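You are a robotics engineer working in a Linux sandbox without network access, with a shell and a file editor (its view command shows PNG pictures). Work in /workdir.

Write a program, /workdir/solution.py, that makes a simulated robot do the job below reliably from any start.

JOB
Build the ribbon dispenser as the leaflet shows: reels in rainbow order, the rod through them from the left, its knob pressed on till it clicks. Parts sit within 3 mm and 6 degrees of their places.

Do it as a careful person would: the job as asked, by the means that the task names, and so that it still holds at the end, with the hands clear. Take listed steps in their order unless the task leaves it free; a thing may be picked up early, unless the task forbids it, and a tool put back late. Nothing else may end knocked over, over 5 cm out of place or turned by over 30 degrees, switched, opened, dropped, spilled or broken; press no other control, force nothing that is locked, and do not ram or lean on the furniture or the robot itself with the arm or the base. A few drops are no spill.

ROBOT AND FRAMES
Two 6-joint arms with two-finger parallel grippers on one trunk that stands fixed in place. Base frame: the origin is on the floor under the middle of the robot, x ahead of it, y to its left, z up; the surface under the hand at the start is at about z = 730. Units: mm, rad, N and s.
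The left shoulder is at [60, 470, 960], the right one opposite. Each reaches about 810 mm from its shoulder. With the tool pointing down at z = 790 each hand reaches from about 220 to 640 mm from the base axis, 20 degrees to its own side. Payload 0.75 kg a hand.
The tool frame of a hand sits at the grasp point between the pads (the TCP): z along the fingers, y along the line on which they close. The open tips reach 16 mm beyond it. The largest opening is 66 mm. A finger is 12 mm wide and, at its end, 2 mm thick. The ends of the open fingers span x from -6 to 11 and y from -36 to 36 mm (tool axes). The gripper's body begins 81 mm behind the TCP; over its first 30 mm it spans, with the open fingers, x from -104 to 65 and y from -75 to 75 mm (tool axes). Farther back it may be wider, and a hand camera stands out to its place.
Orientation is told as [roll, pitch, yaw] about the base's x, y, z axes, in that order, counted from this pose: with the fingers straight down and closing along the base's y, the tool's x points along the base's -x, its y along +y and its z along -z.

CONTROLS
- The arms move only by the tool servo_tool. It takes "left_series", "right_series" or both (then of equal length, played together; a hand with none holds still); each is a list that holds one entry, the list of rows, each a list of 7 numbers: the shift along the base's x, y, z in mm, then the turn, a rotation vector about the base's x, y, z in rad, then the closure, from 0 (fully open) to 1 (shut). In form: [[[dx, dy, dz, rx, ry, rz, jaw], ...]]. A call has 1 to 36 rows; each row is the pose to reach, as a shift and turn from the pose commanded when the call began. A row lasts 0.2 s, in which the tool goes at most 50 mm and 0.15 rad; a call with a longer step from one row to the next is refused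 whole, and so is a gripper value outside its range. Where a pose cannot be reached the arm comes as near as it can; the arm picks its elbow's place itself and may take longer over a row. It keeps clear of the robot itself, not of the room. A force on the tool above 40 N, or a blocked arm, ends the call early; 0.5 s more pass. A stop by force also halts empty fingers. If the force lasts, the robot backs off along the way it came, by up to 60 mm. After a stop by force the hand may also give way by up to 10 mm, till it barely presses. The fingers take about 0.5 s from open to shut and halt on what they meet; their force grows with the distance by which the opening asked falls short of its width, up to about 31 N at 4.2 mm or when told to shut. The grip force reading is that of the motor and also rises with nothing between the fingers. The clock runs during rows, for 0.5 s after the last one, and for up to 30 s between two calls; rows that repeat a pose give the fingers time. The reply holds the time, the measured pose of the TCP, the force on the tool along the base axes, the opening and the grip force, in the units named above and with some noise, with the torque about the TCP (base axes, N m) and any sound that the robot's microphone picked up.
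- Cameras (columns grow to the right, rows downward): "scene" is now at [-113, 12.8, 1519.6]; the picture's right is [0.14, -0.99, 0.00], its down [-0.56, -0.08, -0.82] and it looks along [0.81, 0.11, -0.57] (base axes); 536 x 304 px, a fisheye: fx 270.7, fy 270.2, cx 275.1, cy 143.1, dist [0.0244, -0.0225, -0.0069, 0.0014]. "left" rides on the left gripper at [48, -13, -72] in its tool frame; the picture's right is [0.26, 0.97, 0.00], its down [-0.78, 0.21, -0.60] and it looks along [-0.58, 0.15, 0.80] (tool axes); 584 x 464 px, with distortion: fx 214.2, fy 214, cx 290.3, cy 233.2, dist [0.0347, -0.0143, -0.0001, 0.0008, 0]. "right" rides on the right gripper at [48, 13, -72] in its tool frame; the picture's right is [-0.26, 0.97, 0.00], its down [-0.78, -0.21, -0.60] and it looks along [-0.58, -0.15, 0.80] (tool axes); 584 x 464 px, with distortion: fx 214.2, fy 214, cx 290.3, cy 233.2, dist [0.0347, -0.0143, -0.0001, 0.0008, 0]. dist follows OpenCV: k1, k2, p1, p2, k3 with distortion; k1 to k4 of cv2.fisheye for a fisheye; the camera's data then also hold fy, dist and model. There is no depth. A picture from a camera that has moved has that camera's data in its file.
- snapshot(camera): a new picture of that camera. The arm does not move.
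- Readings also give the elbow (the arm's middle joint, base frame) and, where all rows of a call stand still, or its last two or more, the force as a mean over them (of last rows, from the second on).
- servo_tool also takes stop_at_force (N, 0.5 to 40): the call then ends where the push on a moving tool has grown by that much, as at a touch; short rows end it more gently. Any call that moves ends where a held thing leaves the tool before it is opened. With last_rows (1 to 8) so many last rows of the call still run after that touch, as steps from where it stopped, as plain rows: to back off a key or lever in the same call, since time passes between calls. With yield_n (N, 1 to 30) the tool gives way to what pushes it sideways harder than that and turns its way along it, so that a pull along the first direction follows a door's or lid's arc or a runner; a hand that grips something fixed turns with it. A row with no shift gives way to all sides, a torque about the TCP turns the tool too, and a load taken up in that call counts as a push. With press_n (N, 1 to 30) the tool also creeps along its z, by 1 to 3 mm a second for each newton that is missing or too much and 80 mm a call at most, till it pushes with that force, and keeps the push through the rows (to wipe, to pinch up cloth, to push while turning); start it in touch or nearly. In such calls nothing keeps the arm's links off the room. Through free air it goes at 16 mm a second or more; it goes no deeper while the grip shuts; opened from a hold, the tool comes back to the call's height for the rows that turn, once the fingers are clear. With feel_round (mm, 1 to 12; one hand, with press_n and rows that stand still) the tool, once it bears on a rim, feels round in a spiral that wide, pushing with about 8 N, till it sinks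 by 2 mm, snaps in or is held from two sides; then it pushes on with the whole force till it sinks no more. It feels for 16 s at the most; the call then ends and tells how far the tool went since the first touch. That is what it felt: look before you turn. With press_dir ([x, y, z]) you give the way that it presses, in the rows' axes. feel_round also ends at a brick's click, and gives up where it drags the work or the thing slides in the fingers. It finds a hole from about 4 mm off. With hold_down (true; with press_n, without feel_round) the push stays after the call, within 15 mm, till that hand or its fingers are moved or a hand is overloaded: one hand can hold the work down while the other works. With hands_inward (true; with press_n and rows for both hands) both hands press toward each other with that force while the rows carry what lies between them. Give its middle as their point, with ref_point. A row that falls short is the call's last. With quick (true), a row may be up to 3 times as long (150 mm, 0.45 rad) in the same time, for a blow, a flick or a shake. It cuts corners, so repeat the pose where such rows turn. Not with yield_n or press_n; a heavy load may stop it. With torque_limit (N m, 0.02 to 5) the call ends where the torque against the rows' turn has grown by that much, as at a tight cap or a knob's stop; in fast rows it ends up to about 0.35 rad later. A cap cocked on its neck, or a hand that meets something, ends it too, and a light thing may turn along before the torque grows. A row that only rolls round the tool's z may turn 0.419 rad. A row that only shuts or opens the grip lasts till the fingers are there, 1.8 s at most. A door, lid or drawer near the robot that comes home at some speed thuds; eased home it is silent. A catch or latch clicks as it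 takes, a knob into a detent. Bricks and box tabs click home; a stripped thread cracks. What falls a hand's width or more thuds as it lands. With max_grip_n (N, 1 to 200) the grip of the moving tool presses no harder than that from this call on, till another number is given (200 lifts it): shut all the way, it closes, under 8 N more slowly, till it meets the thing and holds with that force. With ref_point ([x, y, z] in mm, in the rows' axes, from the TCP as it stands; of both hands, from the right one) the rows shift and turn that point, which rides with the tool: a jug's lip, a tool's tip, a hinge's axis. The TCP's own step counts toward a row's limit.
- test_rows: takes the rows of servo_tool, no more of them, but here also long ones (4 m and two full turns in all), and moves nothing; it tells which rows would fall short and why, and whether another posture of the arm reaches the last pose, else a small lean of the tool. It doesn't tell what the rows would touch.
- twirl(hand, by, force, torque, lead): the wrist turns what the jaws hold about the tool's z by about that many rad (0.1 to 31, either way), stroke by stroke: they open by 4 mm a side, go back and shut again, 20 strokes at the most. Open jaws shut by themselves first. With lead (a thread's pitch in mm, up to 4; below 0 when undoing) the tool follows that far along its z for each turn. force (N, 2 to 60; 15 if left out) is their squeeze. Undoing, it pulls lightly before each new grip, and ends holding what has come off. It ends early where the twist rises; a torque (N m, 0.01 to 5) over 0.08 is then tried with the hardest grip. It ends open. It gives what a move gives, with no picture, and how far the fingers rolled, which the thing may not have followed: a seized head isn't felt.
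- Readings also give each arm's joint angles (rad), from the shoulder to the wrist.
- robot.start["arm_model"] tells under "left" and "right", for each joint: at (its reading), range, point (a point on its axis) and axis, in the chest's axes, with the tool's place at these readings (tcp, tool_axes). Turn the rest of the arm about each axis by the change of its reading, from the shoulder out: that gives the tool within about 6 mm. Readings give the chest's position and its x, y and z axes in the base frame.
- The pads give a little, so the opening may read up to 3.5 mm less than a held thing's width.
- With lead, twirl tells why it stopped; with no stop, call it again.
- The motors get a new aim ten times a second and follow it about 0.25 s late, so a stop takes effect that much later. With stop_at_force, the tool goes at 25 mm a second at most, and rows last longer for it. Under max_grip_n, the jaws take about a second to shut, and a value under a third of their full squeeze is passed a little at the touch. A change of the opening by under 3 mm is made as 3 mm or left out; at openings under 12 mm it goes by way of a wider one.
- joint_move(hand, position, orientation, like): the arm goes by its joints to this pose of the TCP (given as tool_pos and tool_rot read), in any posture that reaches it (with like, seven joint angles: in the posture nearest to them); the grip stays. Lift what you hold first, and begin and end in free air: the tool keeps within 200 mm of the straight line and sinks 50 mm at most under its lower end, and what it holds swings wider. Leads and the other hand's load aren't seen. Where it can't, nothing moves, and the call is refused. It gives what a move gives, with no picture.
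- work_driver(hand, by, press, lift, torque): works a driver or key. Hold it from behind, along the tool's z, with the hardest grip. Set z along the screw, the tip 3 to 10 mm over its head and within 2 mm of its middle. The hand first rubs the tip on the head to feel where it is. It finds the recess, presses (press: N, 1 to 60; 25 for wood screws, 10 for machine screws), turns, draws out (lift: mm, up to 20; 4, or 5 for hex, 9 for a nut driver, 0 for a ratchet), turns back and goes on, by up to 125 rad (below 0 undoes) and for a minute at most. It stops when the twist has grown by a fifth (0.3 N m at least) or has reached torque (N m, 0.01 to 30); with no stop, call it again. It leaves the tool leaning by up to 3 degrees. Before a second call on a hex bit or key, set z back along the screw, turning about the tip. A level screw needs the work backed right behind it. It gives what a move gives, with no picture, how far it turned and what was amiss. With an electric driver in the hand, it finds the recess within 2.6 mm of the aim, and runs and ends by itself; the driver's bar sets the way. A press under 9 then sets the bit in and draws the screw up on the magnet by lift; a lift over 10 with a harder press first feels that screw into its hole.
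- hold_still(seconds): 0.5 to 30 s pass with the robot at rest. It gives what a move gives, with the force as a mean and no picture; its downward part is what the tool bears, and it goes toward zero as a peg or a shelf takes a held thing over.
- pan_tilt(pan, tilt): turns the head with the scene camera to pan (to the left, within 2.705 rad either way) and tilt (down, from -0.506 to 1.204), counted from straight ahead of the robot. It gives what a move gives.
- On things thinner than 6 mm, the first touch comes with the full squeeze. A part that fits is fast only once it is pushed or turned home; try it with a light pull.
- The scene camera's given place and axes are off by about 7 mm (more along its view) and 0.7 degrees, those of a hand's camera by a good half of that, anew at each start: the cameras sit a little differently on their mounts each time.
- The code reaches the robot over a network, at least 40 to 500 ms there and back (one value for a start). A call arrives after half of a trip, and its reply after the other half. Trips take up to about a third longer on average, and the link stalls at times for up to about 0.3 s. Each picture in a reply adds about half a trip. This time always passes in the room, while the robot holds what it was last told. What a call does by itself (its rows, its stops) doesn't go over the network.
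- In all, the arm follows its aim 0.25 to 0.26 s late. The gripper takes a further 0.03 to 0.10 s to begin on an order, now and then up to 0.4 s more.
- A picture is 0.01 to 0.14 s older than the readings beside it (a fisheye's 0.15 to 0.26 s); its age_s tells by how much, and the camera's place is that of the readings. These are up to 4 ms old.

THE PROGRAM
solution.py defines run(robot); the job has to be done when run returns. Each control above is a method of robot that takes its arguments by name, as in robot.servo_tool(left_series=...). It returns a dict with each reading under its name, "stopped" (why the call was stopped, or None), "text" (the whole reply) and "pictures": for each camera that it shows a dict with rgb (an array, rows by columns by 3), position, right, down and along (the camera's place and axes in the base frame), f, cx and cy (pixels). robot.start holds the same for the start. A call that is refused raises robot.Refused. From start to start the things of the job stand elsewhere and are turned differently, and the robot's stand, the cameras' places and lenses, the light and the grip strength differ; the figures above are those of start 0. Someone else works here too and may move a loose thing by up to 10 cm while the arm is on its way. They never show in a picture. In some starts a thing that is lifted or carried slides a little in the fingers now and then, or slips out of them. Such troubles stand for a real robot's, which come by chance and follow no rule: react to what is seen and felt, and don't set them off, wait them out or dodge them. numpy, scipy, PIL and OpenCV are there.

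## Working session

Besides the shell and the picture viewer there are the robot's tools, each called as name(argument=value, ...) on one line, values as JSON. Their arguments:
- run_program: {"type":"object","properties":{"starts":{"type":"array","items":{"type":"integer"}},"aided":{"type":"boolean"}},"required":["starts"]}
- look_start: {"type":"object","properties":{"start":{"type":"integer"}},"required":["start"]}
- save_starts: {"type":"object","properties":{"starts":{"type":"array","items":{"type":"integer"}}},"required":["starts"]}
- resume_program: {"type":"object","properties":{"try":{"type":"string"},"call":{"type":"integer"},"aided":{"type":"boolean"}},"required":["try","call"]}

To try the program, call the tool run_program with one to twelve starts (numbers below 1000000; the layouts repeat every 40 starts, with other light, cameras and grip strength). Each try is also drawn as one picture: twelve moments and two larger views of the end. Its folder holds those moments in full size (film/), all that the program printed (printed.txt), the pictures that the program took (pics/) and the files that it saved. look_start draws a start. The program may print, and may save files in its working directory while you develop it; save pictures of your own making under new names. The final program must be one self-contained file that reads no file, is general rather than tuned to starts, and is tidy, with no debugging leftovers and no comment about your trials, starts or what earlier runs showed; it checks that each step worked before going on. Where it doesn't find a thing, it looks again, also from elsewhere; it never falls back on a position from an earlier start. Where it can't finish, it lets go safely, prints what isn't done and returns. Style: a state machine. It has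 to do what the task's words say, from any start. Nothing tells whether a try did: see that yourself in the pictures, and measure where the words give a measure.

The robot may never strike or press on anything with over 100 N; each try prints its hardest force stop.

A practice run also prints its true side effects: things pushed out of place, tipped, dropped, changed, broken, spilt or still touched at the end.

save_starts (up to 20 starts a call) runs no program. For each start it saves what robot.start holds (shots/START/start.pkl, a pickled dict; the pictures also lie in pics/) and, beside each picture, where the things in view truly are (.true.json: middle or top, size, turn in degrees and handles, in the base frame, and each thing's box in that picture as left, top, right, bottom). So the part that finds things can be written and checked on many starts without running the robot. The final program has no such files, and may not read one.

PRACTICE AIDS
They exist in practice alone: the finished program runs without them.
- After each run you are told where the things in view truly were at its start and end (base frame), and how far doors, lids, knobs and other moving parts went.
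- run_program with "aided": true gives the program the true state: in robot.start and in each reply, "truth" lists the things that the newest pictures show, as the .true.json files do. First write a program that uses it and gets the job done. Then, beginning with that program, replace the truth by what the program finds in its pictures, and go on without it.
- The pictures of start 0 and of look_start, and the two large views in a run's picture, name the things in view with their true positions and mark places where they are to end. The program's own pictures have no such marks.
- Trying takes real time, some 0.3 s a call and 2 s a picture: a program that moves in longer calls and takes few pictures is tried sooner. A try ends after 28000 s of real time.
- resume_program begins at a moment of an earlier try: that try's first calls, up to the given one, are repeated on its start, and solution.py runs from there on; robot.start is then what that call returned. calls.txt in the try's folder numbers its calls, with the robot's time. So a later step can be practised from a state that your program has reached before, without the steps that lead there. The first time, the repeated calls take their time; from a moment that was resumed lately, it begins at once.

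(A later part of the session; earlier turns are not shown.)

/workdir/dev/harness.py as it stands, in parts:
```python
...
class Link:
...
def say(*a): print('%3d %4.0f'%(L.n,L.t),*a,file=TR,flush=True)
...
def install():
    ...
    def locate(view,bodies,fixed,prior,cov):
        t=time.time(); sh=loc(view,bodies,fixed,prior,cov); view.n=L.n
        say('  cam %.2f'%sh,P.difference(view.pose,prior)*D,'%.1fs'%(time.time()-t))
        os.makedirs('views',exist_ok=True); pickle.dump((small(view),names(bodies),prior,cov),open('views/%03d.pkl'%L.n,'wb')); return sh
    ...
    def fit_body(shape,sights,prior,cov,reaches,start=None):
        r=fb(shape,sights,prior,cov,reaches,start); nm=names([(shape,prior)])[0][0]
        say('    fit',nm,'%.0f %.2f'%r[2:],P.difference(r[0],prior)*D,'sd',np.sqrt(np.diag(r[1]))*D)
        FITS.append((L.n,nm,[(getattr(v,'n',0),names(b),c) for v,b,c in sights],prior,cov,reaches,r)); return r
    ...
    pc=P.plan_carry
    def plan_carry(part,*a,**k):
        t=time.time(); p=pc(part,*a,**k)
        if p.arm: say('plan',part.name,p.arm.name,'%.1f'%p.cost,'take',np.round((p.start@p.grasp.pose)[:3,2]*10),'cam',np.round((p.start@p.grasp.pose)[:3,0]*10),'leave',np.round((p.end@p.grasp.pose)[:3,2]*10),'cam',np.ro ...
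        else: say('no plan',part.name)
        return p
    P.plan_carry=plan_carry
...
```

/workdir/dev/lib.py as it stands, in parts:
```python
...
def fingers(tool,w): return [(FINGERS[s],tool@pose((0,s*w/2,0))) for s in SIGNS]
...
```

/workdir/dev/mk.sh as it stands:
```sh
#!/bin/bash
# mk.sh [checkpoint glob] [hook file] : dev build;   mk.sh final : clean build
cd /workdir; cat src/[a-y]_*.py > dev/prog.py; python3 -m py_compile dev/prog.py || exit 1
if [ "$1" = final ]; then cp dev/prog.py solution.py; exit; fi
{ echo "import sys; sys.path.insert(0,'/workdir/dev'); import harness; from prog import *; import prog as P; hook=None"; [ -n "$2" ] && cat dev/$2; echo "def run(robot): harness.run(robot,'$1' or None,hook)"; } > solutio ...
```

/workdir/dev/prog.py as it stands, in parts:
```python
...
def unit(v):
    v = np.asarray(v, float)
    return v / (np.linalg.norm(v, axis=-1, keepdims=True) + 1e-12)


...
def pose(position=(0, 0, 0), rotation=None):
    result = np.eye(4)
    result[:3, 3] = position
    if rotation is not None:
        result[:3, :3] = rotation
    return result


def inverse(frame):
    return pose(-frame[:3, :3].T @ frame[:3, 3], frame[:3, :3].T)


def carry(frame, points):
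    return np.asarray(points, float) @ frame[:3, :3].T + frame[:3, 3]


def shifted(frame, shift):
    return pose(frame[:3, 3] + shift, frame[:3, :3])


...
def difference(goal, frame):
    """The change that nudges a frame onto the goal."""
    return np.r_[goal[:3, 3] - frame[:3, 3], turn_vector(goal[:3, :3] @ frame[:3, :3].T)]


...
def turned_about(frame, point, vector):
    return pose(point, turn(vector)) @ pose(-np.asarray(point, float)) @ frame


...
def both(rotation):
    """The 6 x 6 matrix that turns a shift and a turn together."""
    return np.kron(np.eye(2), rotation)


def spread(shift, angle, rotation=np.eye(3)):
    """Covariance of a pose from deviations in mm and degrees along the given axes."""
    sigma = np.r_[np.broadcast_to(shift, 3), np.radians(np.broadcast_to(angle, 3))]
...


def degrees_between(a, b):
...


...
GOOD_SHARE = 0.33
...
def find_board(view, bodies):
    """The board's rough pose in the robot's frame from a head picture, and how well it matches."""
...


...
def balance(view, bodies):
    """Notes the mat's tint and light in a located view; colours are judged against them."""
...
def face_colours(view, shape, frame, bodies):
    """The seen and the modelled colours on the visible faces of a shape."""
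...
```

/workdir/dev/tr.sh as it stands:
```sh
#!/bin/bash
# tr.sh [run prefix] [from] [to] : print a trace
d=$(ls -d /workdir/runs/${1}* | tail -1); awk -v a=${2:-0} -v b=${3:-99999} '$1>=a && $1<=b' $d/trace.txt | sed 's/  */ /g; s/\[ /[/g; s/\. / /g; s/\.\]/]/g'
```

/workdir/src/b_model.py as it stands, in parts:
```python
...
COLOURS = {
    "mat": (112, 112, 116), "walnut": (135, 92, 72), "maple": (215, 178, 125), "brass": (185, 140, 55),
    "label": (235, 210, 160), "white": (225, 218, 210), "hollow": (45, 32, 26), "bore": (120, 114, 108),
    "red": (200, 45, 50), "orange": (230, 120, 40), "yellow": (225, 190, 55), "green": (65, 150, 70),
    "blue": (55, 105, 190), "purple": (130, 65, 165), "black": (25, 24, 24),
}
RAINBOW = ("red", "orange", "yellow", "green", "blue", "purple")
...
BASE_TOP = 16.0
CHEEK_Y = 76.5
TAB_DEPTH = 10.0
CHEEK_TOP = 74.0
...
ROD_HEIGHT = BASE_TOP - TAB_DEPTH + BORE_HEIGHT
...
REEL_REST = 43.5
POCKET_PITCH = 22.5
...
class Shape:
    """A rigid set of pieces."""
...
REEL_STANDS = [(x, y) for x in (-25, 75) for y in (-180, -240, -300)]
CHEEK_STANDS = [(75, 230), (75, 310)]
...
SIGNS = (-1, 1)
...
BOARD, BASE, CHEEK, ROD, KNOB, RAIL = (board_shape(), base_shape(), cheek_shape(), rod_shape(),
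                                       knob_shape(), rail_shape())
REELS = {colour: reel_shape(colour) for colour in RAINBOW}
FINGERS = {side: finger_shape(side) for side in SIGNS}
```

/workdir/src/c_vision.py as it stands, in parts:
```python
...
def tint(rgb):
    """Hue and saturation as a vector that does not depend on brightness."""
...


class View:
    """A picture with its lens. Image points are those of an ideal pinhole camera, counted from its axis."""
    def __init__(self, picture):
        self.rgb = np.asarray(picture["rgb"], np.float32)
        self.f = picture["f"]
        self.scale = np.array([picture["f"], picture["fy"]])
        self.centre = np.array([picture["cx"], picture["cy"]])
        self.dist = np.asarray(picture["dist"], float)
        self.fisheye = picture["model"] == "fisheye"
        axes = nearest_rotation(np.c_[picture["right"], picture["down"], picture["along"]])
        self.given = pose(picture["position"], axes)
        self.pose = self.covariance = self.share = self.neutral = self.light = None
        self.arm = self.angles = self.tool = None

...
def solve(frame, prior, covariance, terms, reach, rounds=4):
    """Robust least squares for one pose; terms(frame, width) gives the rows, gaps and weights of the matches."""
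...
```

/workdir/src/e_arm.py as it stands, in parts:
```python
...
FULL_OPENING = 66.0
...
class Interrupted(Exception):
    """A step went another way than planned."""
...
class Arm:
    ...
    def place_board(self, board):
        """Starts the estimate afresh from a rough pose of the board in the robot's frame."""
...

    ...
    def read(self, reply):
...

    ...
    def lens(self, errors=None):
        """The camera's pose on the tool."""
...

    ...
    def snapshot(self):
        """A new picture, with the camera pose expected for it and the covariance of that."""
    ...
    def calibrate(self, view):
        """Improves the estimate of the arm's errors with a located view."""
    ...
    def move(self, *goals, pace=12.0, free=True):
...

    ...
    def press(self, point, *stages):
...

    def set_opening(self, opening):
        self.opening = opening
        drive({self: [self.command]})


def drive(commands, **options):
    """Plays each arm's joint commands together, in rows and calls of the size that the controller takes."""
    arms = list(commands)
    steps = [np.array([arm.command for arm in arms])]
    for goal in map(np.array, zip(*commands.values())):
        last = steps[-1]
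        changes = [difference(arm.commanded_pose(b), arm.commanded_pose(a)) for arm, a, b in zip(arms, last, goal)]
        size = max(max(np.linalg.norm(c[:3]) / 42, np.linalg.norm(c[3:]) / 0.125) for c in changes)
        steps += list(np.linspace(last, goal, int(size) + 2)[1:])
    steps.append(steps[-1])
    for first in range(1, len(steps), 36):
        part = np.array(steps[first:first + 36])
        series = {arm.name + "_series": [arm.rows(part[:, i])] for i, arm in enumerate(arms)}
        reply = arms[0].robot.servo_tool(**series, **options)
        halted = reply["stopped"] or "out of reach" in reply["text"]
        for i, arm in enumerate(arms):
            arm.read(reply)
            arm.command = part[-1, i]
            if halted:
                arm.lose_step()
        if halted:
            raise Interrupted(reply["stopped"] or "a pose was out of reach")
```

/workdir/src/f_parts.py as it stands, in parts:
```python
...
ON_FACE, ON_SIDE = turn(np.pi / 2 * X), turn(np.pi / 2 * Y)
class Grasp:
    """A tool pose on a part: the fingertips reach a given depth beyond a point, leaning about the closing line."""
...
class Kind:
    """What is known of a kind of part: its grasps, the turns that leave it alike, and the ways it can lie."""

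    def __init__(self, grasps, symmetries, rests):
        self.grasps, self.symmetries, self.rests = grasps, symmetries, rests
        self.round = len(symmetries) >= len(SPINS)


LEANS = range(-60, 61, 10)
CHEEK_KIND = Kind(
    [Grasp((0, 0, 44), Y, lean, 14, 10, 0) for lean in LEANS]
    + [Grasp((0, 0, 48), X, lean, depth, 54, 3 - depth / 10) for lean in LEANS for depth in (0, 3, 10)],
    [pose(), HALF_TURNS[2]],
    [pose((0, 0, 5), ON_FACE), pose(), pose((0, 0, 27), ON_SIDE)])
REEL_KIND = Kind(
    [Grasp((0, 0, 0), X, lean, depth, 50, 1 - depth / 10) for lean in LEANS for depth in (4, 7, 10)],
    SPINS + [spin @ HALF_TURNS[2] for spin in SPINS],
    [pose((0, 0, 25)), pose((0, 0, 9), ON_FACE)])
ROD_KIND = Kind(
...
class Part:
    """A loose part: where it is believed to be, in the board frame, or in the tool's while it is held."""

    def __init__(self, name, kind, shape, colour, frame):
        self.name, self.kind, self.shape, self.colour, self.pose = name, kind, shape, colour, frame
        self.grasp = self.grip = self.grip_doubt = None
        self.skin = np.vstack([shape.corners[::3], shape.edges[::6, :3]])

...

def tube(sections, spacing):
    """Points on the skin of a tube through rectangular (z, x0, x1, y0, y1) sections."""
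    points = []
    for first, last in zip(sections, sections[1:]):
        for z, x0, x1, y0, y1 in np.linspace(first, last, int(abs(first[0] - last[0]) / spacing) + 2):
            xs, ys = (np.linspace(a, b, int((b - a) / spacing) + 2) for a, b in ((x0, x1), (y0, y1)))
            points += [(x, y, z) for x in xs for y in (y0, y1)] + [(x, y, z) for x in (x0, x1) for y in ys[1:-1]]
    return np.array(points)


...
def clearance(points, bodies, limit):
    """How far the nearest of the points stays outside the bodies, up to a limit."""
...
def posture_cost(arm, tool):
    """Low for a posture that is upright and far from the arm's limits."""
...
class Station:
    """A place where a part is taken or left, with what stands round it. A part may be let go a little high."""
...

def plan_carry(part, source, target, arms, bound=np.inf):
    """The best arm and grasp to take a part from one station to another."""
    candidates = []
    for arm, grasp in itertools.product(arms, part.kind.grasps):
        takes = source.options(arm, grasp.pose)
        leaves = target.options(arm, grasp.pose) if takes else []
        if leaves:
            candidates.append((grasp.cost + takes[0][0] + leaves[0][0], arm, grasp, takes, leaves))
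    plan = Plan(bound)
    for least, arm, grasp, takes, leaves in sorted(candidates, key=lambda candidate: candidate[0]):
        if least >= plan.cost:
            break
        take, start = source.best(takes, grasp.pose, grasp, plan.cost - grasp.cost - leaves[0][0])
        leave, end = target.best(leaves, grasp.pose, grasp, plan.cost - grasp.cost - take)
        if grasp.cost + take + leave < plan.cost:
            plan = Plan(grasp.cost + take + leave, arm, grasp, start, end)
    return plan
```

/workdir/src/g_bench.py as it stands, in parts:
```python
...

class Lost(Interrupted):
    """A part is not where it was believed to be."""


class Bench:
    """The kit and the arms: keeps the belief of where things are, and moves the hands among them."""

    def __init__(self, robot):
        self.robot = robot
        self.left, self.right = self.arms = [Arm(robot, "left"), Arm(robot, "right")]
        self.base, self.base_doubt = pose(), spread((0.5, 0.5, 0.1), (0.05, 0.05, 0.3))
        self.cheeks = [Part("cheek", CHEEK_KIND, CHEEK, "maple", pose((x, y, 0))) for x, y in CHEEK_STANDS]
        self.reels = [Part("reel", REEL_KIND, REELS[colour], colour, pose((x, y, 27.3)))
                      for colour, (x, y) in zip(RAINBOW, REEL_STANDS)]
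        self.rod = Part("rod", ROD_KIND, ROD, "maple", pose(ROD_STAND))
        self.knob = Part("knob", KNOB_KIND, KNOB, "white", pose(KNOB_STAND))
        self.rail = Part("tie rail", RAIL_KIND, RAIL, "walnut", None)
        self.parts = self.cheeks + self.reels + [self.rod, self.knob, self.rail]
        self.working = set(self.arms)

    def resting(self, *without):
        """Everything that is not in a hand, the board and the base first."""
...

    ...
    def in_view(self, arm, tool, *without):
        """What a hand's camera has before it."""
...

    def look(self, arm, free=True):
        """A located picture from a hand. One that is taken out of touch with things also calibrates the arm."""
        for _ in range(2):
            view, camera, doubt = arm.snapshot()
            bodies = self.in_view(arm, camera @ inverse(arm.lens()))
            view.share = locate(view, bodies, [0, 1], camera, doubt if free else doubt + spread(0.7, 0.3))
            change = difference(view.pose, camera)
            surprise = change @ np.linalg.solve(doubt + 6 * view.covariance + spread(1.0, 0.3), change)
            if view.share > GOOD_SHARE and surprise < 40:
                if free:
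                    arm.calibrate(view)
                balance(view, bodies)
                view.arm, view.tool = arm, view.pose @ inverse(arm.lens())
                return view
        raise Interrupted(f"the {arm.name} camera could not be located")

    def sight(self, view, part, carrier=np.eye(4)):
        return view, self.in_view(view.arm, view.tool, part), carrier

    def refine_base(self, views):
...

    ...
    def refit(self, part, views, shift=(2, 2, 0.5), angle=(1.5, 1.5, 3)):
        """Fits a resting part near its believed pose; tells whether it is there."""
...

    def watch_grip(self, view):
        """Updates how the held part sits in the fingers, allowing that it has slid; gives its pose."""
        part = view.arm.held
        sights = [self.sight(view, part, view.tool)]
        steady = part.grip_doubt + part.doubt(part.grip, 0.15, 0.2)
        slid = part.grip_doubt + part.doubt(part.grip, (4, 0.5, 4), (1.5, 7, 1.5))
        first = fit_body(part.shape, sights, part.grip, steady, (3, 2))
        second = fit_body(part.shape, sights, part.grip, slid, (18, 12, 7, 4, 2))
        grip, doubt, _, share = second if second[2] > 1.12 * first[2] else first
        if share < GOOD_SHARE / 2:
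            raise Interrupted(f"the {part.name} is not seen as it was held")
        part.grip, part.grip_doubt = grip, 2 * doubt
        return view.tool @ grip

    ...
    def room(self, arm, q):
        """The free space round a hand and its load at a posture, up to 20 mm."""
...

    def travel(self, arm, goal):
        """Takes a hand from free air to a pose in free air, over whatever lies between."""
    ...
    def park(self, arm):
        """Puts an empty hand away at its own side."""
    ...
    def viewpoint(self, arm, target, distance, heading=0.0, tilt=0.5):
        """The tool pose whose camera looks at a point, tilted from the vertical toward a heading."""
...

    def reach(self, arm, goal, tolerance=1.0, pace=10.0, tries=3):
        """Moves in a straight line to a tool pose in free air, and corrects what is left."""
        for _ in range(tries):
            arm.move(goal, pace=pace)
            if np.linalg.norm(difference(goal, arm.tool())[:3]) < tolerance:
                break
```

View /workdir/v/a.png

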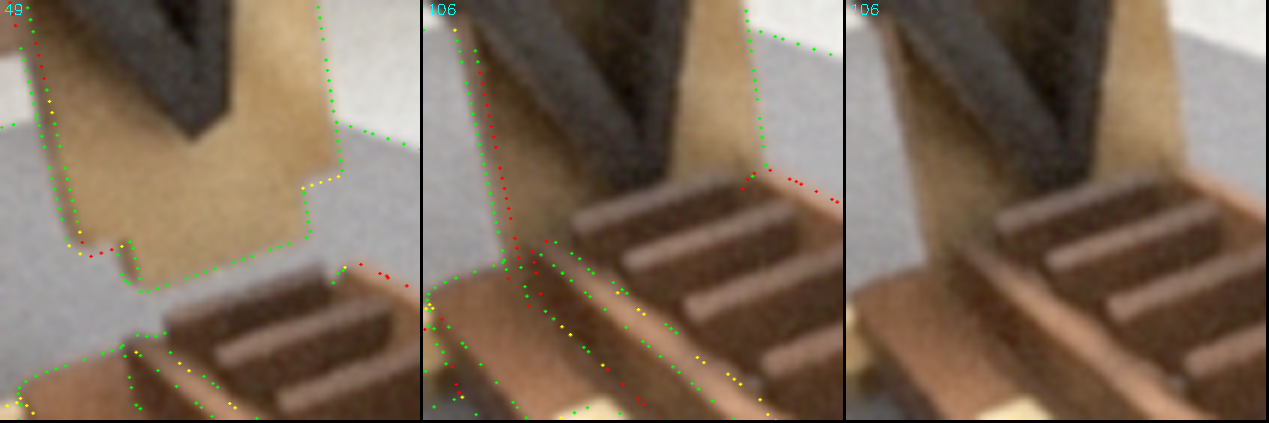

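```bash
cd /workdir; python3 - <<'E'
def sub(p,a,b,n=1):
    s=open(p).read(); assert a in s,(p,a); open(p,'w').write(s.replace(a,b)) 
sub('src/b_model.py','TAB_DEPTH = 10.0','TAB_DEPTH = 12.0')
sub('src/b_model.py','REELS = {colour','FIXTURES = Shape(BOARD.pieces[1:])\nREELS = {colour')
sub('src/f_parts.py','Grasp((0, 0, 44), Y, lean, 14, 10, 0)','Grasp((0, 0, 46), Y, lean, 14, 10, 0)')
sub('src/f_parts.py','''def plan_carry(part, source, target, arms, bound=np.inf):''','''def plan_carry(source, target, arms, grasps, bound=np.inf):''')
sub('src/f_parts.py','itertools.product(arms, part.kind.grasps)','itertools.product(arms, grasps)')
sub('src/f_parts.py','''CHEEK_KIND = Kind(
    [Grasp((0, 0, 46), Y, lean, 14, 10, 0) for lean in LEANS]
    + [''','''FACE_GRASPS = [Grasp((0, 0, 46), Y, lean, 14, 10, 0) for lean in LEANS]
CHEEK_KIND = Kind(
    FACE_GRASPS + [''')
sub('src/f_parts.py','[pose((0, 0, 5), ON_FACE), pose(), pose((0, 0, 27), ON_SIDE)])','[pose(), pose((0, 0, 5), ON_FACE), pose((0, 0, 27), ON_SIDE)])')
sub('src/f_parts.py','[pose((0, 0, 25)), pose((0, 0, 9), ON_FACE)])','[pose((0, 0, 9), ON_FACE), pose((0, 0, 25))])')
sub('src/f_parts.py','''and the ways it can lie."""''','''and the ways it can lie.

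    The first of these is the one in which it is set down on the mat."""''')
sub('src/e_arm.py','''        if halted:
            raise Interrupted(reply["stopped"] or "a pose was out of reach")
''','''        if halted:
            raise Interrupted(reply["stopped"] or "a pose was out of reach")
        for arm in arms:
            if arm.held is not None and not arm.grips():
                raise Interrupted(f"the {arm.held.name} has slipped out")
        sounds += reply["text"]
    return sounds
''')
sub('src/e_arm.py','''    """Plays each arm's joint commands together, in rows and calls of the size that the controller takes."""
    arms = list(commands)''','''    """Plays each arm's joint commands together, in rows and calls of the size that the controller takes.

    Returns the text of the replies, which tells of sounds."""
    arms, sounds = list(commands), ""''')
sub('src/e_arm.py','''    def set_opening(self, opening):''','''    def grips(self, grasp=None):
        """Whether the opening is that of a part in the fingers."""
        return -5 < self.width - (grasp or self.held.grasp).width < 3.5

    def load(self):
        """The held part's pose by the readings."""
        return self.tool() @ self.held.grip

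    def holding(self, frame):
        """The tool pose that puts the held part at a pose."""
        return frame @ inverse(self.held.grip)

    def relax(self):
        """Takes the push off what the hand touches."""
        self.force = np.zeros(3)
        self.press(self.tool()[:3, 3], (self.tool(), self.force, 2))

    def set_opening(self, opening):''')

p='src/g_bench.py'; s=open(p).read()
a=s.index('    def look(self'); b=s.index('    def sight(')
s=s[:a]+'''    def look(self, arm, free=True):
        """A picture from a hand, located by what it shows or else by the readings.

        One that is located and taken out of touch with things also calibrates the arm."""
        view, camera, doubt = arm.snapshot()
        bodies = self.in_view(arm, camera @ inverse(arm.lens()))
        share = locate(view, bodies, [0, 1], camera, doubt if free else doubt + spread(0.7, 0.3))
        change = difference(view.pose, camera)
        surprise = change @ np.linalg.solve(doubt + 6 * view.covariance + spread(1.0, 0.3), change)
        view.located = share > GOOD_SHARE and surprise < 40
        if not view.located:
            view.pose = camera
        elif free:
            arm.calibrate(view)
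        balance(view, bodies)
        view.arm, view.tool = arm, view.pose @ inverse(arm.lens())
        return view

'''+s[b:]
s=s.replace('''

class Lost(Interrupted):
    """A part is not where it was believed to be."""

''','\n')
open(p,'w').write(s)
sub('src/c_vision.py','''        self.pose = self.covariance = self.share = self.neutral = self.light = None
''','''        self.pose = self.covariance = self.located = self.neutral = self.light = None
''')
sub('src/g_bench.py','''    def reach(self, arm''','''    def lookouts(self, near):
        """Arms and tool poses from which to search the table, beginning round a point."""
        spots = [np.array([x, y, 0.0]) for x in (-110, 60) for y in range(-330, 400, 140)]
        spots.sort(key=lambda spot: np.linalg.norm(spot - near))
        close = [(near * [1, 1, 0], heading, 0.45) for heading in (0, 1.2, -1.2)]
        for spot, heading, tilt in close + [(spot, 0, 0.55) for spot in spots] + [(spot, 1.4, 0.3) for spot in spots]:
            options = [(arm, self.viewpoint(arm, spot, 215, -arm.side * heading, tilt + more))
                       for more in (0, 0.25, 0.5) for arm in self.arms]
            costs = [posture_cost(arm, tool) + 0.15 * rank for rank, (arm, tool) in enumerate(options)]
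            if min(costs) < np.inf:
                yield options[np.argmin(costs)]

    def free_places(self, part):
        """Poses in which a part can be set down clear of everything else."""
        others = self.resting(part)[1:]
        places = [pose((x, y, 0)) @ part.kind.rests[0] for y in sorted(range(-180, 200, 45), key=abs) for x in (-105, -150, 100)]
        places = [place for place in places if clearance(carry(place, part.skin), [(FIXTURES, pose())] + others, 20) == 20]
        return [place for place in part.stands if clearance(carry(place, part.skin), others, 5) == 5] + places

    def reach(self, arm''')
sub('src/g_bench.py','''        self.cheeks = [Part("cheek", CHEEK_KIND, CHEEK, "maple", pose((x, y, 0))) for x, y in CHEEK_STANDS]
        self.reels = [Part("reel", REEL_KIND, REELS[colour], colour, pose((x, y, 27.3)))
                      for colour, (x, y) in zip(RAINBOW, REEL_STANDS)]
''','''        self.cheeks = [Part("cheek", CHEEK_KIND, CHEEK, "maple", pose((x, y, 0))) for x, y in CHEEK_STANDS]
        stands = [pose((x, y, 27.3)) for x, y in REEL_STANDS]
        self.reels = [Part("reel", REEL_KIND, REELS[colour], colour, stand, stands) for colour, stand in zip(RAINBOW, stands)]
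''')
sub('src/f_parts.py','''    def __init__(self, name, kind, shape, colour, frame):
        self.name, self.kind, self.shape, self.colour, self.pose = name, kind, shape, colour, frame
''','''    def __init__(self, name, kind, shape, colour, frame, stands=()):
        self.name, self.kind, self.shape, self.colour = name, kind, shape, colour
        self.pose, self.stands = frame, stands
''')
sub('src/f_parts.py','''def tube(sections''','''def misfit(part, frame, place):
    """How far a part's pose is from a place, in mm and degrees, whichever way round it is."""
    if part.kind.round:
        angle = degrees_between(frame[:3, 1], place[:3, 1])
        angle = min(angle, 180 - angle) if part.kind is REEL_KIND else angle
    else:
        angle = min(np.degrees(np.linalg.norm(difference(frame @ other, place)[3:])) for other in part.kind.symmetries)
    return np.linalg.norm(frame[:3, 3] - place[:3, 3]), angle


def tube(sections''')
sub('dev/harness.py','''    def plan_carry(part,*a,**k):
        t=time.time(); p=pc(part,*a,**k)
''','''    def plan_carry(*a,**k):
        t=time.time(); p=pc(*a,**k)
''')
sub('dev/harness.py',"say('plan',part.name,","say('plan',")
sub('dev/harness.py',"        else: say('no plan',part.name)\n","")
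E
cat > src/h_job.py <<'E'


# ---------------------------------------------------------------- the job

SURVEY_VIEWS = ((0.0, 0.6, 270), (1.3, 0.6, 210), (0.0, 1.0, 240), (-1.2, 0.5, 200), (-2.2, 0.35, 190), (0.3, 0.25, 200))
HEAD_POSES = ((0.0, 0.75), (0.3, 0.65), (-0.3, 0.65), (0.0, 1.0))
REGRASP_COST = 1.5
MOST_SETBACKS = 10
CHEEK_SEAT = BASE_TOP - TAB_DEPTH


def camera_toward_robot(tool):
    """A preference for poses whose camera sees the work from the front."""
    return 0.5 * (1 + tool[0, 0])


def camera_at_left(tool):
    return 0.5 * (1 - tool[1, 0])


def camera_at_right(tool):
    return 0.5 * (1 + tool[1, 0])


def offsets_round(step):
    """Places to try in a plane: the aim itself, then rings round it."""
    yield np.zeros(2)
    for ring in (0, 1, 2, 3):
        for angle in np.linspace(0, 2 * np.pi, max(1, 6 * ring), endpoint=False):
            yield ring * step * np.array([np.sin(angle), np.cos(angle)])


class Task:
    """A line of the leaflet: a part, its place on the base, and the state that puts it there."""

    def __init__(self, part, place, state, arms, preference=camera_toward_robot, grasps=None, heights=(0,)):
        self.part, self.place, self.state, self.arms = part, pose(place), state, arms
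        self.preference, self.grasps, self.heights = preference, grasps or part.kind.grasps, heights
        self.done, self.setbacks = False, 0


class Job:
    """The state machine: each state does one thing, checks it, and returns the next state."""

    def __init__(self, robot):
        self.robot = robot
        self.bench = Bench(robot)
        self.head_poses = list(HEAD_POSES)
        self.scene = robot.start["pictures"]["scene"]
        self.tasks = []
        self.task = self.part = self.plan = self.arm = self.delivery = None
        self.way_out = 30 * Z

    def run(self, state=None):
        state = state or self.find_kit
        while state:
            state = self.step(state)

    def step(self, state):
        try:
            return state()
        except (Interrupted, self.robot.Refused) as trouble:
            return self.setback(trouble, self.recover)

    def setback(self, trouble, remedy):
        """Notes what went wrong and goes on with a remedy, unless too much has gone wrong."""
        print(trouble)
        if self.task is None:
            return self.turn_head
        self.task.setbacks += 1
        return remedy if self.task.setbacks <= MOST_SETBACKS else self.finish

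    # ------------------------------------------------------------ getting to know the table

    def find_kit(self):
        board, match = find_board(View(self.scene), self.bench.resting())
        if match < 0.45:
            return self.turn_head
        for arm in self.bench.arms:
            arm.place_board(board)
        return self.survey

    def turn_head(self):
        if not self.head_poses:
            return self.finish
        pan, tilt = self.head_poses.pop(0)
        self.robot.pan_tilt(pan=pan, tilt=tilt)
        self.robot.hold_still(seconds=0.5)
        self.scene = self.robot.snapshot(camera="scene")["pictures"]["scene"]
        return self.find_kit

    def survey(self):
        """Calibrates each arm with views of the kit, in which it also tells the reels apart and looks for the rail."""
        bench, views = self.bench, []
        for arm in (bench.right, bench.left):
            target = np.clip(carry(arm.root, (400, -arm.side * 290, 0)), (-70, -220, 0), (30, 260, 0))
            seen = []
            for heading, tilt, distance in SURVEY_VIEWS:
                bench.travel(arm, bench.viewpoint(arm, target, distance, -arm.side * heading, tilt))
                seen += [view for view in [bench.look(arm)] if view.located]
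            if len(seen) < 3:
                return self.setback(f"the {arm.name} camera does not make out the kit", None)
            views += seen
        bench.refine_base(views)
        bench.sort_reels(views)
        any(bench.spot(bench.rail, view) for view in views)
        self.tasks = self.leaflet()
        return self.choose

    def leaflet(self):
        bench = self.bench
        cheeks = [Task(cheek, (0, side * CHEEK_Y, CHEEK_SEAT), self.seat_cheek, bench.arms, grasps=FACE_GRASPS)
                  for cheek, side in zip(bench.cheeks, SIGNS)]
        reels = [Task(reel, (0, (2.5 - i) * POCKET_PITCH, REEL_REST), self.lay_reel, bench.arms, heights=(0, 2, 4, 6, 8))
                 for i, reel in enumerate(bench.reels)]
        return cheeks + reels + [
            Task(bench.rod, (0, CHEEK_Y + 6, ROD_HEIGHT), self.thread_rod, [bench.left], camera_at_left),
            Task(bench.knob, (0, -CHEEK_Y - 6, ROD_HEIGHT), self.press_knob, [bench.right], camera_at_right),
            Task(bench.rail, (0, 0, CHEEK_SEAT + CHEEK_TOP + 5), self.fit_rail, bench.arms)]

    # ------------------------------------------------------------ fetching a part

    def choose(self):
        self.task = next((task for task in self.tasks if not task.done), None)
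        if self.task is None:
            return self.finish
        self.part = self.task.part
        return self.find if self.part.pose is None else self.prepare

    def find(self):
        """Looks for the part from one place after another."""
        bench, part = self.bench, self.part
        near = np.array([-100.0, 0, 0]) if part.pose is None else carry(part.pose, part.shape.corners).mean(0)
        part.pose = None
        for arm, tool in bench.lookouts(near):
            arm.opening = FULL_OPENING
            bench.travel(arm, tool)
            if bench.spot(part, bench.look(arm)):
                return self.prepare
        print(f"the {part.name} is nowhere to be seen")
        return self.finish

    def prepare(self):
        """Plans to carry the part to its place, or to a free spot first where it has to be taken anew."""
        bench, task, part = self.bench, self.task, self.part
        obstacles = bench.obstacles(part)
        source = Station(part, part.pose, obstacles, task.preference)
        target = Station(part, bench.base @ task.place, obstacles, task.preference, task.heights)
        self.plan, self.delivery = plan_carry(source, target, task.arms, task.grasps), task.state
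        bound = self.plan.cost - REGRASP_COST
        for place in bench.free_places(part) if bound > 1 else []:
            rest = Station(part, place, obstacles, task.preference)
            second = plan_carry(rest, target, task.arms, task.grasps, bound)
            first = plan_carry(source, rest, bench.arms, part.kind.grasps, bound - second.cost)
            if first.arm is not None:
                self.plan, self.delivery, bound = first, self.set_down, first.cost + second.cost - 0.3
        self.arm = self.plan.arm
        if self.arm is None:
            return self.setback(f"no grasp is found for the {part.name}", self.find)
        return self.take

    def take(self):
        bench, arm, part, grasp = self.bench, self.arm, self.part, self.plan.grasp
        part.pose, arm.opening, self.way_out = self.plan.start, grasp.opening, 35 * Z
        bench.travel(arm, part.pose @ grasp.pose @ pose(-50 * Z))
        if not bench.refit(part, [bench.look(arm)]):
            return self.setback(f"the {part.name} is not where it was", self.find)
        bench.reach(arm, part.pose @ grasp.pose, 1.5)
        if not bench.refit(part, [bench.look(arm)], (1, 1, 0.3)):
            raise Interrupted(f"the {part.name} is not between the fingers")
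        arm.set_opening(0)
        if not arm.grips(grasp):
            raise Interrupted(f"the fingers missed the {part.name}")
        bench.note_grip(part, grasp, bench.look(arm, free=False))
        arm.move(shifted(arm.tool(), self.way_out), pace=8, free=False)
        bench.watch_grip(bench.look(arm))
        return self.delivery

    def approach(self, offset):
        """Carries the part to an offset from its end pose and looks again at it and the base; gives that pose."""
        bench, arm, base = self.bench, self.arm, self.bench.base
        bench.travel(arm, arm.holding(shifted(self.plan.end, offset)))
        view = bench.look(arm)
        if self.delivery != self.set_down:
            bench.refine_base([view])
            self.plan.end = bench.base @ inverse(base) @ self.plan.end
        bench.watch_grip(view)
        return self.plan.end

    def release(self):
        bench, arm, part = self.bench, self.arm, self.part
        arm.relax()
        part.pose, part.grip, arm.held = self.plan.end, None, None
        arm.set_opening(part.grasp.opening)
        arm.move(arm.tool() @ pose(-50 * Z), pace=8, free=False)
        return self.check

    def check(self):
        """Sees whether the part has stayed where it was left."""
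        bench, task, part = self.bench, self.task, self.part
        place = bench.base @ task.place
        if self.delivery != self.set_down:
            part.pose = pose(place[:3, 3], part.pose[:3, :3])
        if not bench.refit(part, [bench.look(self.arm)], (1.5, 1.5, 1.5), (2, 2, 2)):
            return self.setback(f"the {part.name} is not where it was left", self.find)
        if self.delivery == self.set_down:
            return self.prepare
        shift, angle = misfit(part, part.pose, place)
        if shift > 2.5 or angle > 5:
            return self.setback(f"the {part.name} is {shift:.1f} mm and {angle:.1f} degrees off its place", self.prepare)
        task.done = True
        return self.choose

    # ------------------------------------------------------------ putting each kind of part in its place

    def set_down(self):
        arm, end = self.arm, self.approach(25 * Z)
        self.bench.reach(arm, arm.holding(shifted(end, 4 * Z)), 1.5)
        self.bench.watch_grip(self.bench.look(arm))
        arm.press(end[:3, 3], (arm.holding(end), -Z, 4))
        return self.release

    def seat_cheek(self):
        """Dips a corner of the tab into the slot, slides it against two walls, and rights the cheek going down."""
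        bench, arm, end = self.bench, self.arm, self.approach(30 * Z)
        sides = np.array([1, np.sign(end[1, 3]), 1])
        top = shifted(end, TAB_DEPTH * Z)
        corner = top[:3, 3] - sides * (18, 5, 0)

        def stage(shift, inward, backward, force=(0, 0, 0), rows=0):
            leaning = turned_about(top, corner, np.radians([inward * sides[1], -backward, 0]))
            return arm.holding(shifted(leaning, sides * shift)), sides * force, rows

        arm.move(stage((3, 2, 5), 6, 6)[0], pace=5)
        bench.watch_grip(bench.look(arm))
        bench.reach(arm, stage((3, 2, 2.5), 6, 6)[0], 1.2, 4)
        arm.press(corner, stage((3, 2, -1), 6, 6, (0, 0, -1.5), 3), stage((3, -1, -1.5), 6, 6, (0, -3, -1.5), 5),
                  stage((3, 0, -3), 4, 6, (0, -1, -1), 3), stage((-1, 0, -3), 1, 6, (-1.5, 0, -1), 5),
                  stage((-1, 0, -6), 0, 3, (-1.5, 0, -2), 3), stage((0, 0, -TAB_DEPTH), 0, 0, (0, 0, -3), 5))
        if bench.watch_grip(bench.look(arm, free=False))[2, 3] > end[2, 3] + 2.5:
            raise Interrupted("the cheek has not gone into its slot")
        return self.release

    def lay_reel(self):
        bench, arm, end = self.bench, self.arm, self.approach(32 * Z)
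        bench.reach(arm, arm.holding(pose(np.r_[end[:2, 3], REEL_REST + 16.5], end[:3, :3])), 1.0, 6)
        arm.move(arm.holding(end), pace=4, free=False)
        if bench.watch_grip(bench.look(arm, free=False))[2, 3] > max(end[2, 3], REEL_REST + 5) + 3:
            raise Interrupted(f"the {self.part.name} has not gone into its pocket")
        return self.release

    def thread_rod(self):
        return None

    def press_knob(self):
        return None

    def fit_rail(self):
        return None

    # ------------------------------------------------------------ trouble, and the end

    def recover(self):
        """Backs the hands out, and goes on according to whether the part is still held."""
        bench = self.bench
        for arm in bench.working:
            part = arm.held
            if part is not None and arm.grips():
                arm.move(shifted(arm.tool(), self.way_out), pace=6, free=False)
                continue
            if part is not None:
                part.pose, part.grip, arm.held = arm.load(), None, None
            arm.set_opening(max(arm.opening, min(arm.width + 14, FULL_OPENING)))
            if bench.room(arm, arm.angles) < 20:
                arm.move(arm.tool() @ pose(-40 * Z), pace=8, free=False)
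        return self.find if self.part.grip is None else self.delivery

    def finish(self):
        for arm in list(self.bench.working):
            self.bench.park(arm)
        for task in self.tasks:
            if not task.done:
                print(f"not done: the {task.part.name}")
        return None


def run(robot):
    Job(robot).run()
E
python3 - <<'E'
def sub(p,a,b,n=1):
    s=open(p).read(); assert a in s,(p,a); open(p,'w').write(s.replace(a,b)) 
sub('/workdir/src/g_bench.py','''    def watch_grip(self''','''    def sort_reels(self, views):
        """Names the reels by the colours seen on them and puts them in rainbow order."""
        hues = []
        for reel in self.reels:
            seen = np.vstack([tint(face_colours(view, reel.shape, reel.pose, self.sight(view, reel)[1])[0]) - view.neutral
                              for view in views])
            hues.append(unit(seen[np.linalg.norm(seen, axis=1) > 0.25].sum(0)))
        wanted = unit(tint(np.array([COLOURS[colour] for colour in RAINBOW], float)))
        self.reels = [self.reels[i] for i in linear_sum_assignment(-wanted @ np.transpose(hues))[1]]
        for reel, colour in zip(self.reels, RAINBOW):
            reel.name, reel.colour, reel.shape = colour + " reel", colour, REELS[colour]

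    def note_grip(self, part, grasp, view):
        """Measures how a part sits in the fingers that have just shut on it."""
        doubt = part.doubt(part.pose, (1.5, 1.5, 0.5), (2, 2, 2))
        frame, doubt, _, _ = fit_body(part.shape, [self.sight(view, part)], part.pose, doubt, (6, 3, 2))
        axes = both(view.tool[:3, :3])
        part.grasp, part.grip, view.arm.held = grasp, inverse(view.tool) @ frame, part
        part.grip_doubt = 2 * axes.T @ doubt @ axes + part.doubt(part.grip, 0.3, 0.4)

    def watch_grip(self''')
E
dev/mk.sh
```

```text
(no output)
```

run_program(starts=[0])

```text
start 0: the program ran to its end; ended at 488 s after 221 calls; force stops 0; side effects: rd rod is still touched; picture: runs/018_start0/film.png
truly, at the start (base frame, mm): end cheek middle [575.0, 260.0, 777.0], turned -90.0 degrees; end cheek middle [575.0, 180.0, 777.0], turned -90.0 degrees; red satin reel middle [575.0, -290.0, 763.0], turned 9.0 degrees; orange satin reel middle [475.0, -350.0, 763.0], turned 10.0 degrees; yellow satin reel middle [475.0, -230.0, 763.0], turned 15.0 degrees; green satin reel middle [575.0, -230.0, 763.0], turned 11.0 degrees; blue satin reel middle [475.0, -290.0, 763.0], turned 12.0 degrees; purple satin reel middle [575.0, -350.0, 763.0], turned 7.0 degrees; reel rod middle [404.0, 217.0, 753.0], turned 0.0 degrees; tie rail middle [396.0, -19.0, 741.0], turned 73.0 degrees; rod knob middle [371.0, -290.0, 747.0], turned 180.0 degrees; ribbon project board middle [470.0, -30.0, 741.0], turned -90.0 degrees; dispenser base middle [500.0, -50.0, 752.0], turned -90.0 degrees; folded yellow t-shirt middle [505.0, -554.0, 761.0], turned -89.0 degrees; folded yellow t-shirt middle [515.0, -550.0, 740.0], turned -91.0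 degrees
truly, at the end (base frame, mm): end cheek middle [499.0, 25.0, 781.0], turned -90.0 degrees; end cheek middle [500.0, -128.0, 781.0], turned -90.0 degrees; red satin reel middle [500.0, 5.0, 779.0], turned 0.0 degrees; orange satin reel middle [500.0, -18.0, 779.0], turned -180.0 degrees; yellow satin reel middle [500.0, -40.0, 779.0], turned 0.0 degrees; green satin reel middle [500.0, -63.0, 779.0], turned -3.0 degrees; blue satin reel middle [500.0, -85.0, 779.0], turned 0.0 degrees; purple satin reel middle [500.0, -108.0, 779.0], turned 0.0 degrees; reel rod middle [404.0, 217.0, 787.0], turned 2.0 degrees; tie rail middle [396.0, -20.0, 741.0], turned 73.0 degrees; rod knob middle [369.0, -291.0, 747.0], turned 0.0 degrees; folded yellow t-shirt middle [505.0, -554.0, 761.0], turned -89.0 degrees; folded yellow t-shirt middle [515.0, -550.0, 740.0], turned -91.0 degrees; ribbon project board middle [470.0, -31.0, 741.0], turned -90.0 degrees; dispenser base middle [500.0, -51.0, 752.0], turned -90.0 degrees
/workdir/dev/prog.py:1219: RuntimeWarning: invalid value encountered in scalar subtract
  leave, end = target.best(leaves, grasp.pose, grasp, plan.cost - grasp.cost - take)
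```

```bash
cd /workdir; dev/tr.sh 018 33 | grep -v -e ' cam 0.[4-9]' -e ' move ' -e 'colour' -e 'fit RAIL' | sed 's/ sd .*//' | cut -c1-170 | head -150
```

```text
 34 114 fit CHEEK 92 0.70 [-0 0 -0.1 -0.1 0.3 -0.2]
 36 116 cam 0.39 [-0.9 -0.1 -0.7 0 -0.2 0 ] 0.1s
 36 116 fit CHEEK 95 0.64 [-0 0 0 0.1 0.1 0.1]
 37 118 jaw l 0 9.2
 38 118 cam 0.38 [-0.9 -0.1 -0.6 0 -0.3 0 ] 0.1s
 38 118 fit CHEEK 65 0.60 [0.1 -0.2 0.1 0.8 -0.1 -0.2]
 40 120 fit CHEEK 71 0.58 [-0.4 -0.1 -0.1 0.3 -0.4 -0.1]
 40 120 fit CHEEK 71 0.58 [-0.6 -0.2 -0.2 0.3 -0.8 0 ]
 40 120 STATE set_down cheek
 42 126 fit CHEEK 69 0.56 [0 -0.2 -0.2 0.1 0 0.1]
 42 126 fit CHEEK 70 0.58 [-0 -0.3 -0.3 0.2 -0.2 0.1]
 44 129 fit CHEEK 73 0.58 [0.1 -0.1 -0.1 0.1 0.1 0 ]
 44 129 fit CHEEK 73 0.58 [0.2 -0.1 -0.1 0.1 0.2 0 ]
 45 131 press l err [0.4 -0.5 -0.5 -0.3 -0 0.3] want [-0 -0 -1] F [-2 2 2]
 45 131 STATE release cheek
 46 132 press l err [0 0 -0 0 -0 -0.1] want [0 0 0] F [2 -1 0]
 47 133 jaw l 26 26.2
 48 136 STATE check cheek
 49 136 fit CHEEK 106 0.67 [-0.1 -1.2 0.2 -0.3 -0 0.4]
 49 136 STATE prepare cheek
 49 136 plan right 0.2 take [2 -0 -10] cam [-10 -0 -2] leave [2 0 -10] cam [-10 0 -2] [0 -76.4 4 ] tcp [-0.3 0 48 ] 0.0s
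 49 136 STATE take cheek
 54 159 fit CHEEK 103 0.64 [0.2 0.5 0.1 0.3 -0.3 0.1]
 56 162 fit CHEEK 91 0.55 [-0.2 -0.2 0.1 -0.2 0.1 -0.2]
 57 163 jaw r 0 9.2
 58 163 cam 0.36 [0.1 -0 -0.2 -0 -0 0 ] 0.2s
 58 163 fit CHEEK 67 0.51 [0.1 0.2 -0.1 0.4 -0.2 0.1]
 60 166 cam 0.36 [-0.3 -0.2 -0.3 0 0 0 ] 0.2s
 60 166 fit CHEEK 78 0.60 [-0.1 -0.1 0.2 0.1 0.1 -0.1]
 60 166 fit CHEEK 80 0.61 [-0.1 -0.2 0.3 0.1 0.3 -0.1]
 60 166 STATE seat_cheek cheek
 62 172 fit BASE 211 0.68 [0 0 -0 -0 0 -0]
 62 172 fit CHEEK 69 0.54 [0.1 0 0 -0.1 0.2 0 ]
 62 172 fit CHEEK 68 0.53 [-0.1 0 -0.4 -0 -0.2 0.1]
 64 175 fit CHEEK 73 0.55 [0.1 -0 0.1 0 -0 0.1]
 64 175 fit CHEEK 73 0.55 [0.1 -0 0.1 0 -0.1 0.1]
 68 185 press r err [-0.5 0.1 0.1 -0.4 0.1 0.3] want [0 -0 -3] F [-5 -4 6]
 69 185 fit CHEEK 75 0.52 [0 0.2 -0.1 -0.2 -0.2 0.3]
 69 185 fit CHEEK 85 0.59 [0.9 0.7 -0.5 -0.4 0.2 0.5]
 69 185 STATE release cheek
 70 187 press r err [-0.1 0.4 0.5 0.1 0.1 -0.1] want [0 0 0] F [1 1 0]
 71 188 jaw r 26 26.0
 72 191 STATE check cheek
 73 191 fit CHEEK 102 0.67 [-0.4 0.5 0.5 0.2 -0.1 -0.4]
 73 191 STATE choose cheek
 73 191 STATE prepare cheek
 73 191 plan left 0.5 take [3 0 -9] cam [-9 0 -3] leave [3 -0 -9] cam [-9 0 -3] [0.1 76.6 4.1] tcp [-0.7 0 47.9] 0.0s
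 73 191 STATE take cheek
 77 208 fit CHEEK 97 0.65 [0.1 0 0 -0.1 0.1 -0.1]
 79 210 cam 0.39 [-0.7 0 -0.4 0.1 -0.2 0 ] 0.1s
 79 210 fit CHEEK 85 0.59 [-0.2 0 0.2 0.1 0.1 0.1]
 80 212 jaw l 0 9.2
 81 212 fit CHEEK 62 0.53 [0 0 -0.1 -1.1 1.1 -0 ]
 83 215 fit CHEEK 69 0.52 [-0.3 -0 0.1 0.1 -0.1 -0 ]
 83 215 fit CHEEK 69 0.52 [-0.3 -0 0.2 0 -0.2 0 ]
 83 215 STATE seat_cheek cheek
 85 221 fit BASE 208 0.66 [0 0.2 -0.1 0.1 -0 -0 ]
 85 221 fit CHEEK 74 0.58 [-0 -0 -0.1 -0 -0.1 0 ]
 85 221 fit CHEEK 76 0.59 [-0.2 -0.1 -0.2 -0.1 -0.5 0.1]
 87 225 fit CHEEK 73 0.55 [-0.1 0 -0.1 -0.1 -0.2 -0 ]
 87 225 fit CHEEK 75 0.57 [-0.4 0 -0.5 -0.3 -1.1 -0 ]
 90 233 press l err [-0.9 -0.1 0 -0.2 0.3 -0.1] want [0 0 -3] F [-5 6 5]
 91 233 fit CHEEK 66 0.49 [0 -0.1 -0.1 -0 -0 0.1]
 91 233 fit CHEEK 64 0.49 [-0.6 -0.1 -0 -0.1 -1.1 0.2]
 91 233 STATE release cheek
 92 235 press l err [-0 0.2 -0.4 0.1 0.1 0.1] want [0 0 0] F [3 -3 0]
 93 236 jaw l 26 26.0
 94 239 STATE check cheek
 95 239 fit CHEEK 93 0.62 [-0.3 -0.5 -0.4 -0.2 0.3 0 ]
 95 239 STATE choose cheek
 95 239 STATE prepare red reel
 95 239 plan right 1.7 take [0 5 -9] cam [-0 -9 -5] leave [0 5 -9] cam [-0 -9 -5] [0.1 56.5 43.6] tcp [0 3 5.2] 0.4s
 95 239 STATE take red reel
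100 262 fit REELS["red"] 141 0.58 [0.1 0.1 0.1 -0.3 0 0.3]
104 266 fit REELS["red"] 135 0.69 [0.1 0.2 0.2 1 0 -0.1]
105 269 jaw r 0 48.8
106 269 fit REELS["red"] 124 0.65 [0.1 0.5 0.5 0.2 -0 1.1]
108 272 fit REELS["red"] 163 0.61 [0.3 -0.1 -0.1 -0 0.9 -0.1]
108 272 fit REELS["red"] 163 0.61 [0.2 -0.1 -0 -0 1.3 -0.1]
108 272 STATE lay_reel red reel
110 279 fit BASE 76 0.63 [-0.1 -0.1 -0 -0.1 0 0 ]
110 279 fit REELS["red"] 180 0.69 [0 -0.1 -0 -0 0.3 -0.1]
110 279 fit REELS["red"] 183 0.70 [-0 -0.2 0.1 -0.1 0.7 -0.1]
115 286 fit REELS["red"] 141 0.65 [0 0 -0.2 -0 -0.3 -0.1]
115 286 fit REELS["red"] 154 0.67 [0.1 0.1 -0.5 -0.1 -0.9 -0.2]
115 286 STATE release red reel
116 287 press r err [0.9 0.3 1.1 0 -0.2 -0 ] want [0 0 0] F [1 0 -1]
117 288 jaw r 62 61.9
118 291 STATE check red reel
119 291 fit REELS["red"] 138 0.64 [-0 -0.5 0 0.5 -0 0.2]
119 291 STATE choose red reel
119 291 STATE prepare orange reel
119 291 plan right 1.5 take [0 3 -9] cam [-0 -9 -3] leave [0 3 -9] cam [-0 -9 -3] [-0 33.9 43.5] tcp [0 2.1 5.6] 0.4s
119 291 STATE take orange reel
122 301 fit REELS["orange"] 170 0.70 [0.1 -0 0.1 0.2 0 0.2]
124 304 fit REELS["orange"] 197 0.74 [-0.1 -0.2 0.1 0.3 0 -0 ]
125 305 jaw r 0 49.0
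126 305 fit REELS["orange"] 191 0.75 [0 0.1 -0 -0.1 -0 -0 ]
128 308 fit REELS["orange"] 217 0.76 [0 -0 0 0 0 0]
128 308 fit REELS["orange"] 217 0.76 [-0 -0 0 0 0.1 0.1]
128 308 STATE lay_reel orange reel
131 319 fit BASE 121 0.78 [-0 -0.3 -0.1 0.1 -0.1 0 ]
131 319 fit REELS["orange"] 211 0.73 [0 0 0 -0 0 -0]
131 319 fit REELS["orange"] 211 0.74 [0 0.1 0 -0 0.1 -0 ]
134 324 fit REELS["orange"] 169 0.76 [-0 -0 0 0 -0 0.1]
134 324 fit REELS["orange"] 169 0.76 [-0.1 -0 0.1 0 -0.1 0.1]
134 324 STATE release orange reel
135 325 press r err [0.6 0.1 0.6 -0 -0.2 0.1] want [0 0 0] F [2 1 -1]
136 326 jaw r 62 62.1
137 329 STATE check orange reel
138 329 fit REELS["orange"] 153 0.66 [0 -1.1 0.6 0.6 -0 0.2]
138 329 STATE choose orange reel
138 329 STATE prepare yellow reel
138 329 plan right 1.5 take [0 2 -10] cam [-0 -10 -2] leave [1 2 -10] cam [0 -10 -2] [-0.1 11.1 43.4] tcp [0 1.6 8.9] 0.5s
138 329 STATE take yellow reel
140 336 fit REELS["yellow"] 154 0.65 [0.2 -0.1 0.4 0.1 -0 -0.1]
142 339 fit REELS["yellow"] 190 0.68 [-0.1 -0 -0.1 0.5 -0 -0.1]
143 341 jaw r 0 49.2
144 341 fit REELS["yellow"] 191 0.71 [0.2 0.8 0.1 -0.1 -0 0.1]
146 344 fit REELS["yellow"] 206 0.73 [0.1 0 -0.1 -0 0.1 -0 ]
146 344 fit REELS["yellow"] 206 0.73 [0.1 0 -0.1 -0 0.1 -0 ]
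146 344 STATE lay_reel yellow reel
148 352 fit BASE 142 0.79 [0 -0.1 0.1 -0.1 -0.1 -0 ]
148 352 fit REELS["yellow"] 199 0.72 [0 0 0 -0 0.1 -0.1]
148 352 fit REELS["yellow"] 199 0.72 [0 0 0 -0 0.1 -0.2]
152 358 fit REELS["yellow"] 171 0.72 [-0.1 0 0.1 -0 -0.1 -0 ]
152 358 fit REELS["yellow"] 171 0.72 [-0.1 0 0.1 -0 -0.1 -0 ]
152 358 STATE release yellow reel
153 359 press r err [1 1.1 2.2 0.1 -0.2 0.1] want [0 0 0] F [3 2 -1]
154 361 jaw r 62 62.3
155 363 STATE check yellow reel
156 363 fit REELS["yellow"] 143 0.69 [-0 0.1 0.1 0.4 -0 0.4]
156 363 STATE choose yellow reel
156 363 STATE prepare green reel
156 363 plan right 1.2 take [0 2 -10] cam [-0 -10 -2] leave [0 2 -10] cam [-0 -10 -2] [-0.2 -11.5 43.5] tcp [0 1 5.9] 0.4s
156 363 STATE take green reel
158 369 fit REELS["green"] 165 0.67 [0.1 -0 0.3 0.1 0 0.1]
161 373 fit REELS["green"] 187 0.67 [0 -0 0.1 0.3 0 -0 ]
162 375 jaw r 0 49.0
163 375 fit REELS["green"] 176 0.67 [-0 -0.1 -0 0 0 -0 ]
165 378 fit REELS["green"] 185 0.67 [0 0 0 0 0 0]
165 378 fit REELS["green"] 184 0.66 [-0 0 0 0 0.1 0 ]
165 378 STATE lay_reel green reel
167 383 fit BASE 130 0.76 [-0.1 0 -0 0.1 0.2 0 ]
167 383 fit REELS["green"] 195 0.70 [-0 -0 0 0 0.1 0 ]
167 383 fit REELS["green"] 195 0.70 [-0 -0 0.1 0 0.1 0 ]
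172 390 fit REELS["green"] 157 0.71 [-0 0 0 -0 -0 -0]
172 390 fit REELS["green"] 157 0.71 [-0 0 0 -0 -0 -0]
172 390 STATE release green reel
173 392 press r err [-0.3 -0.2 -0 -0.1 0.1 0 ] want [0 0 0] F [-2 -2 0]
```

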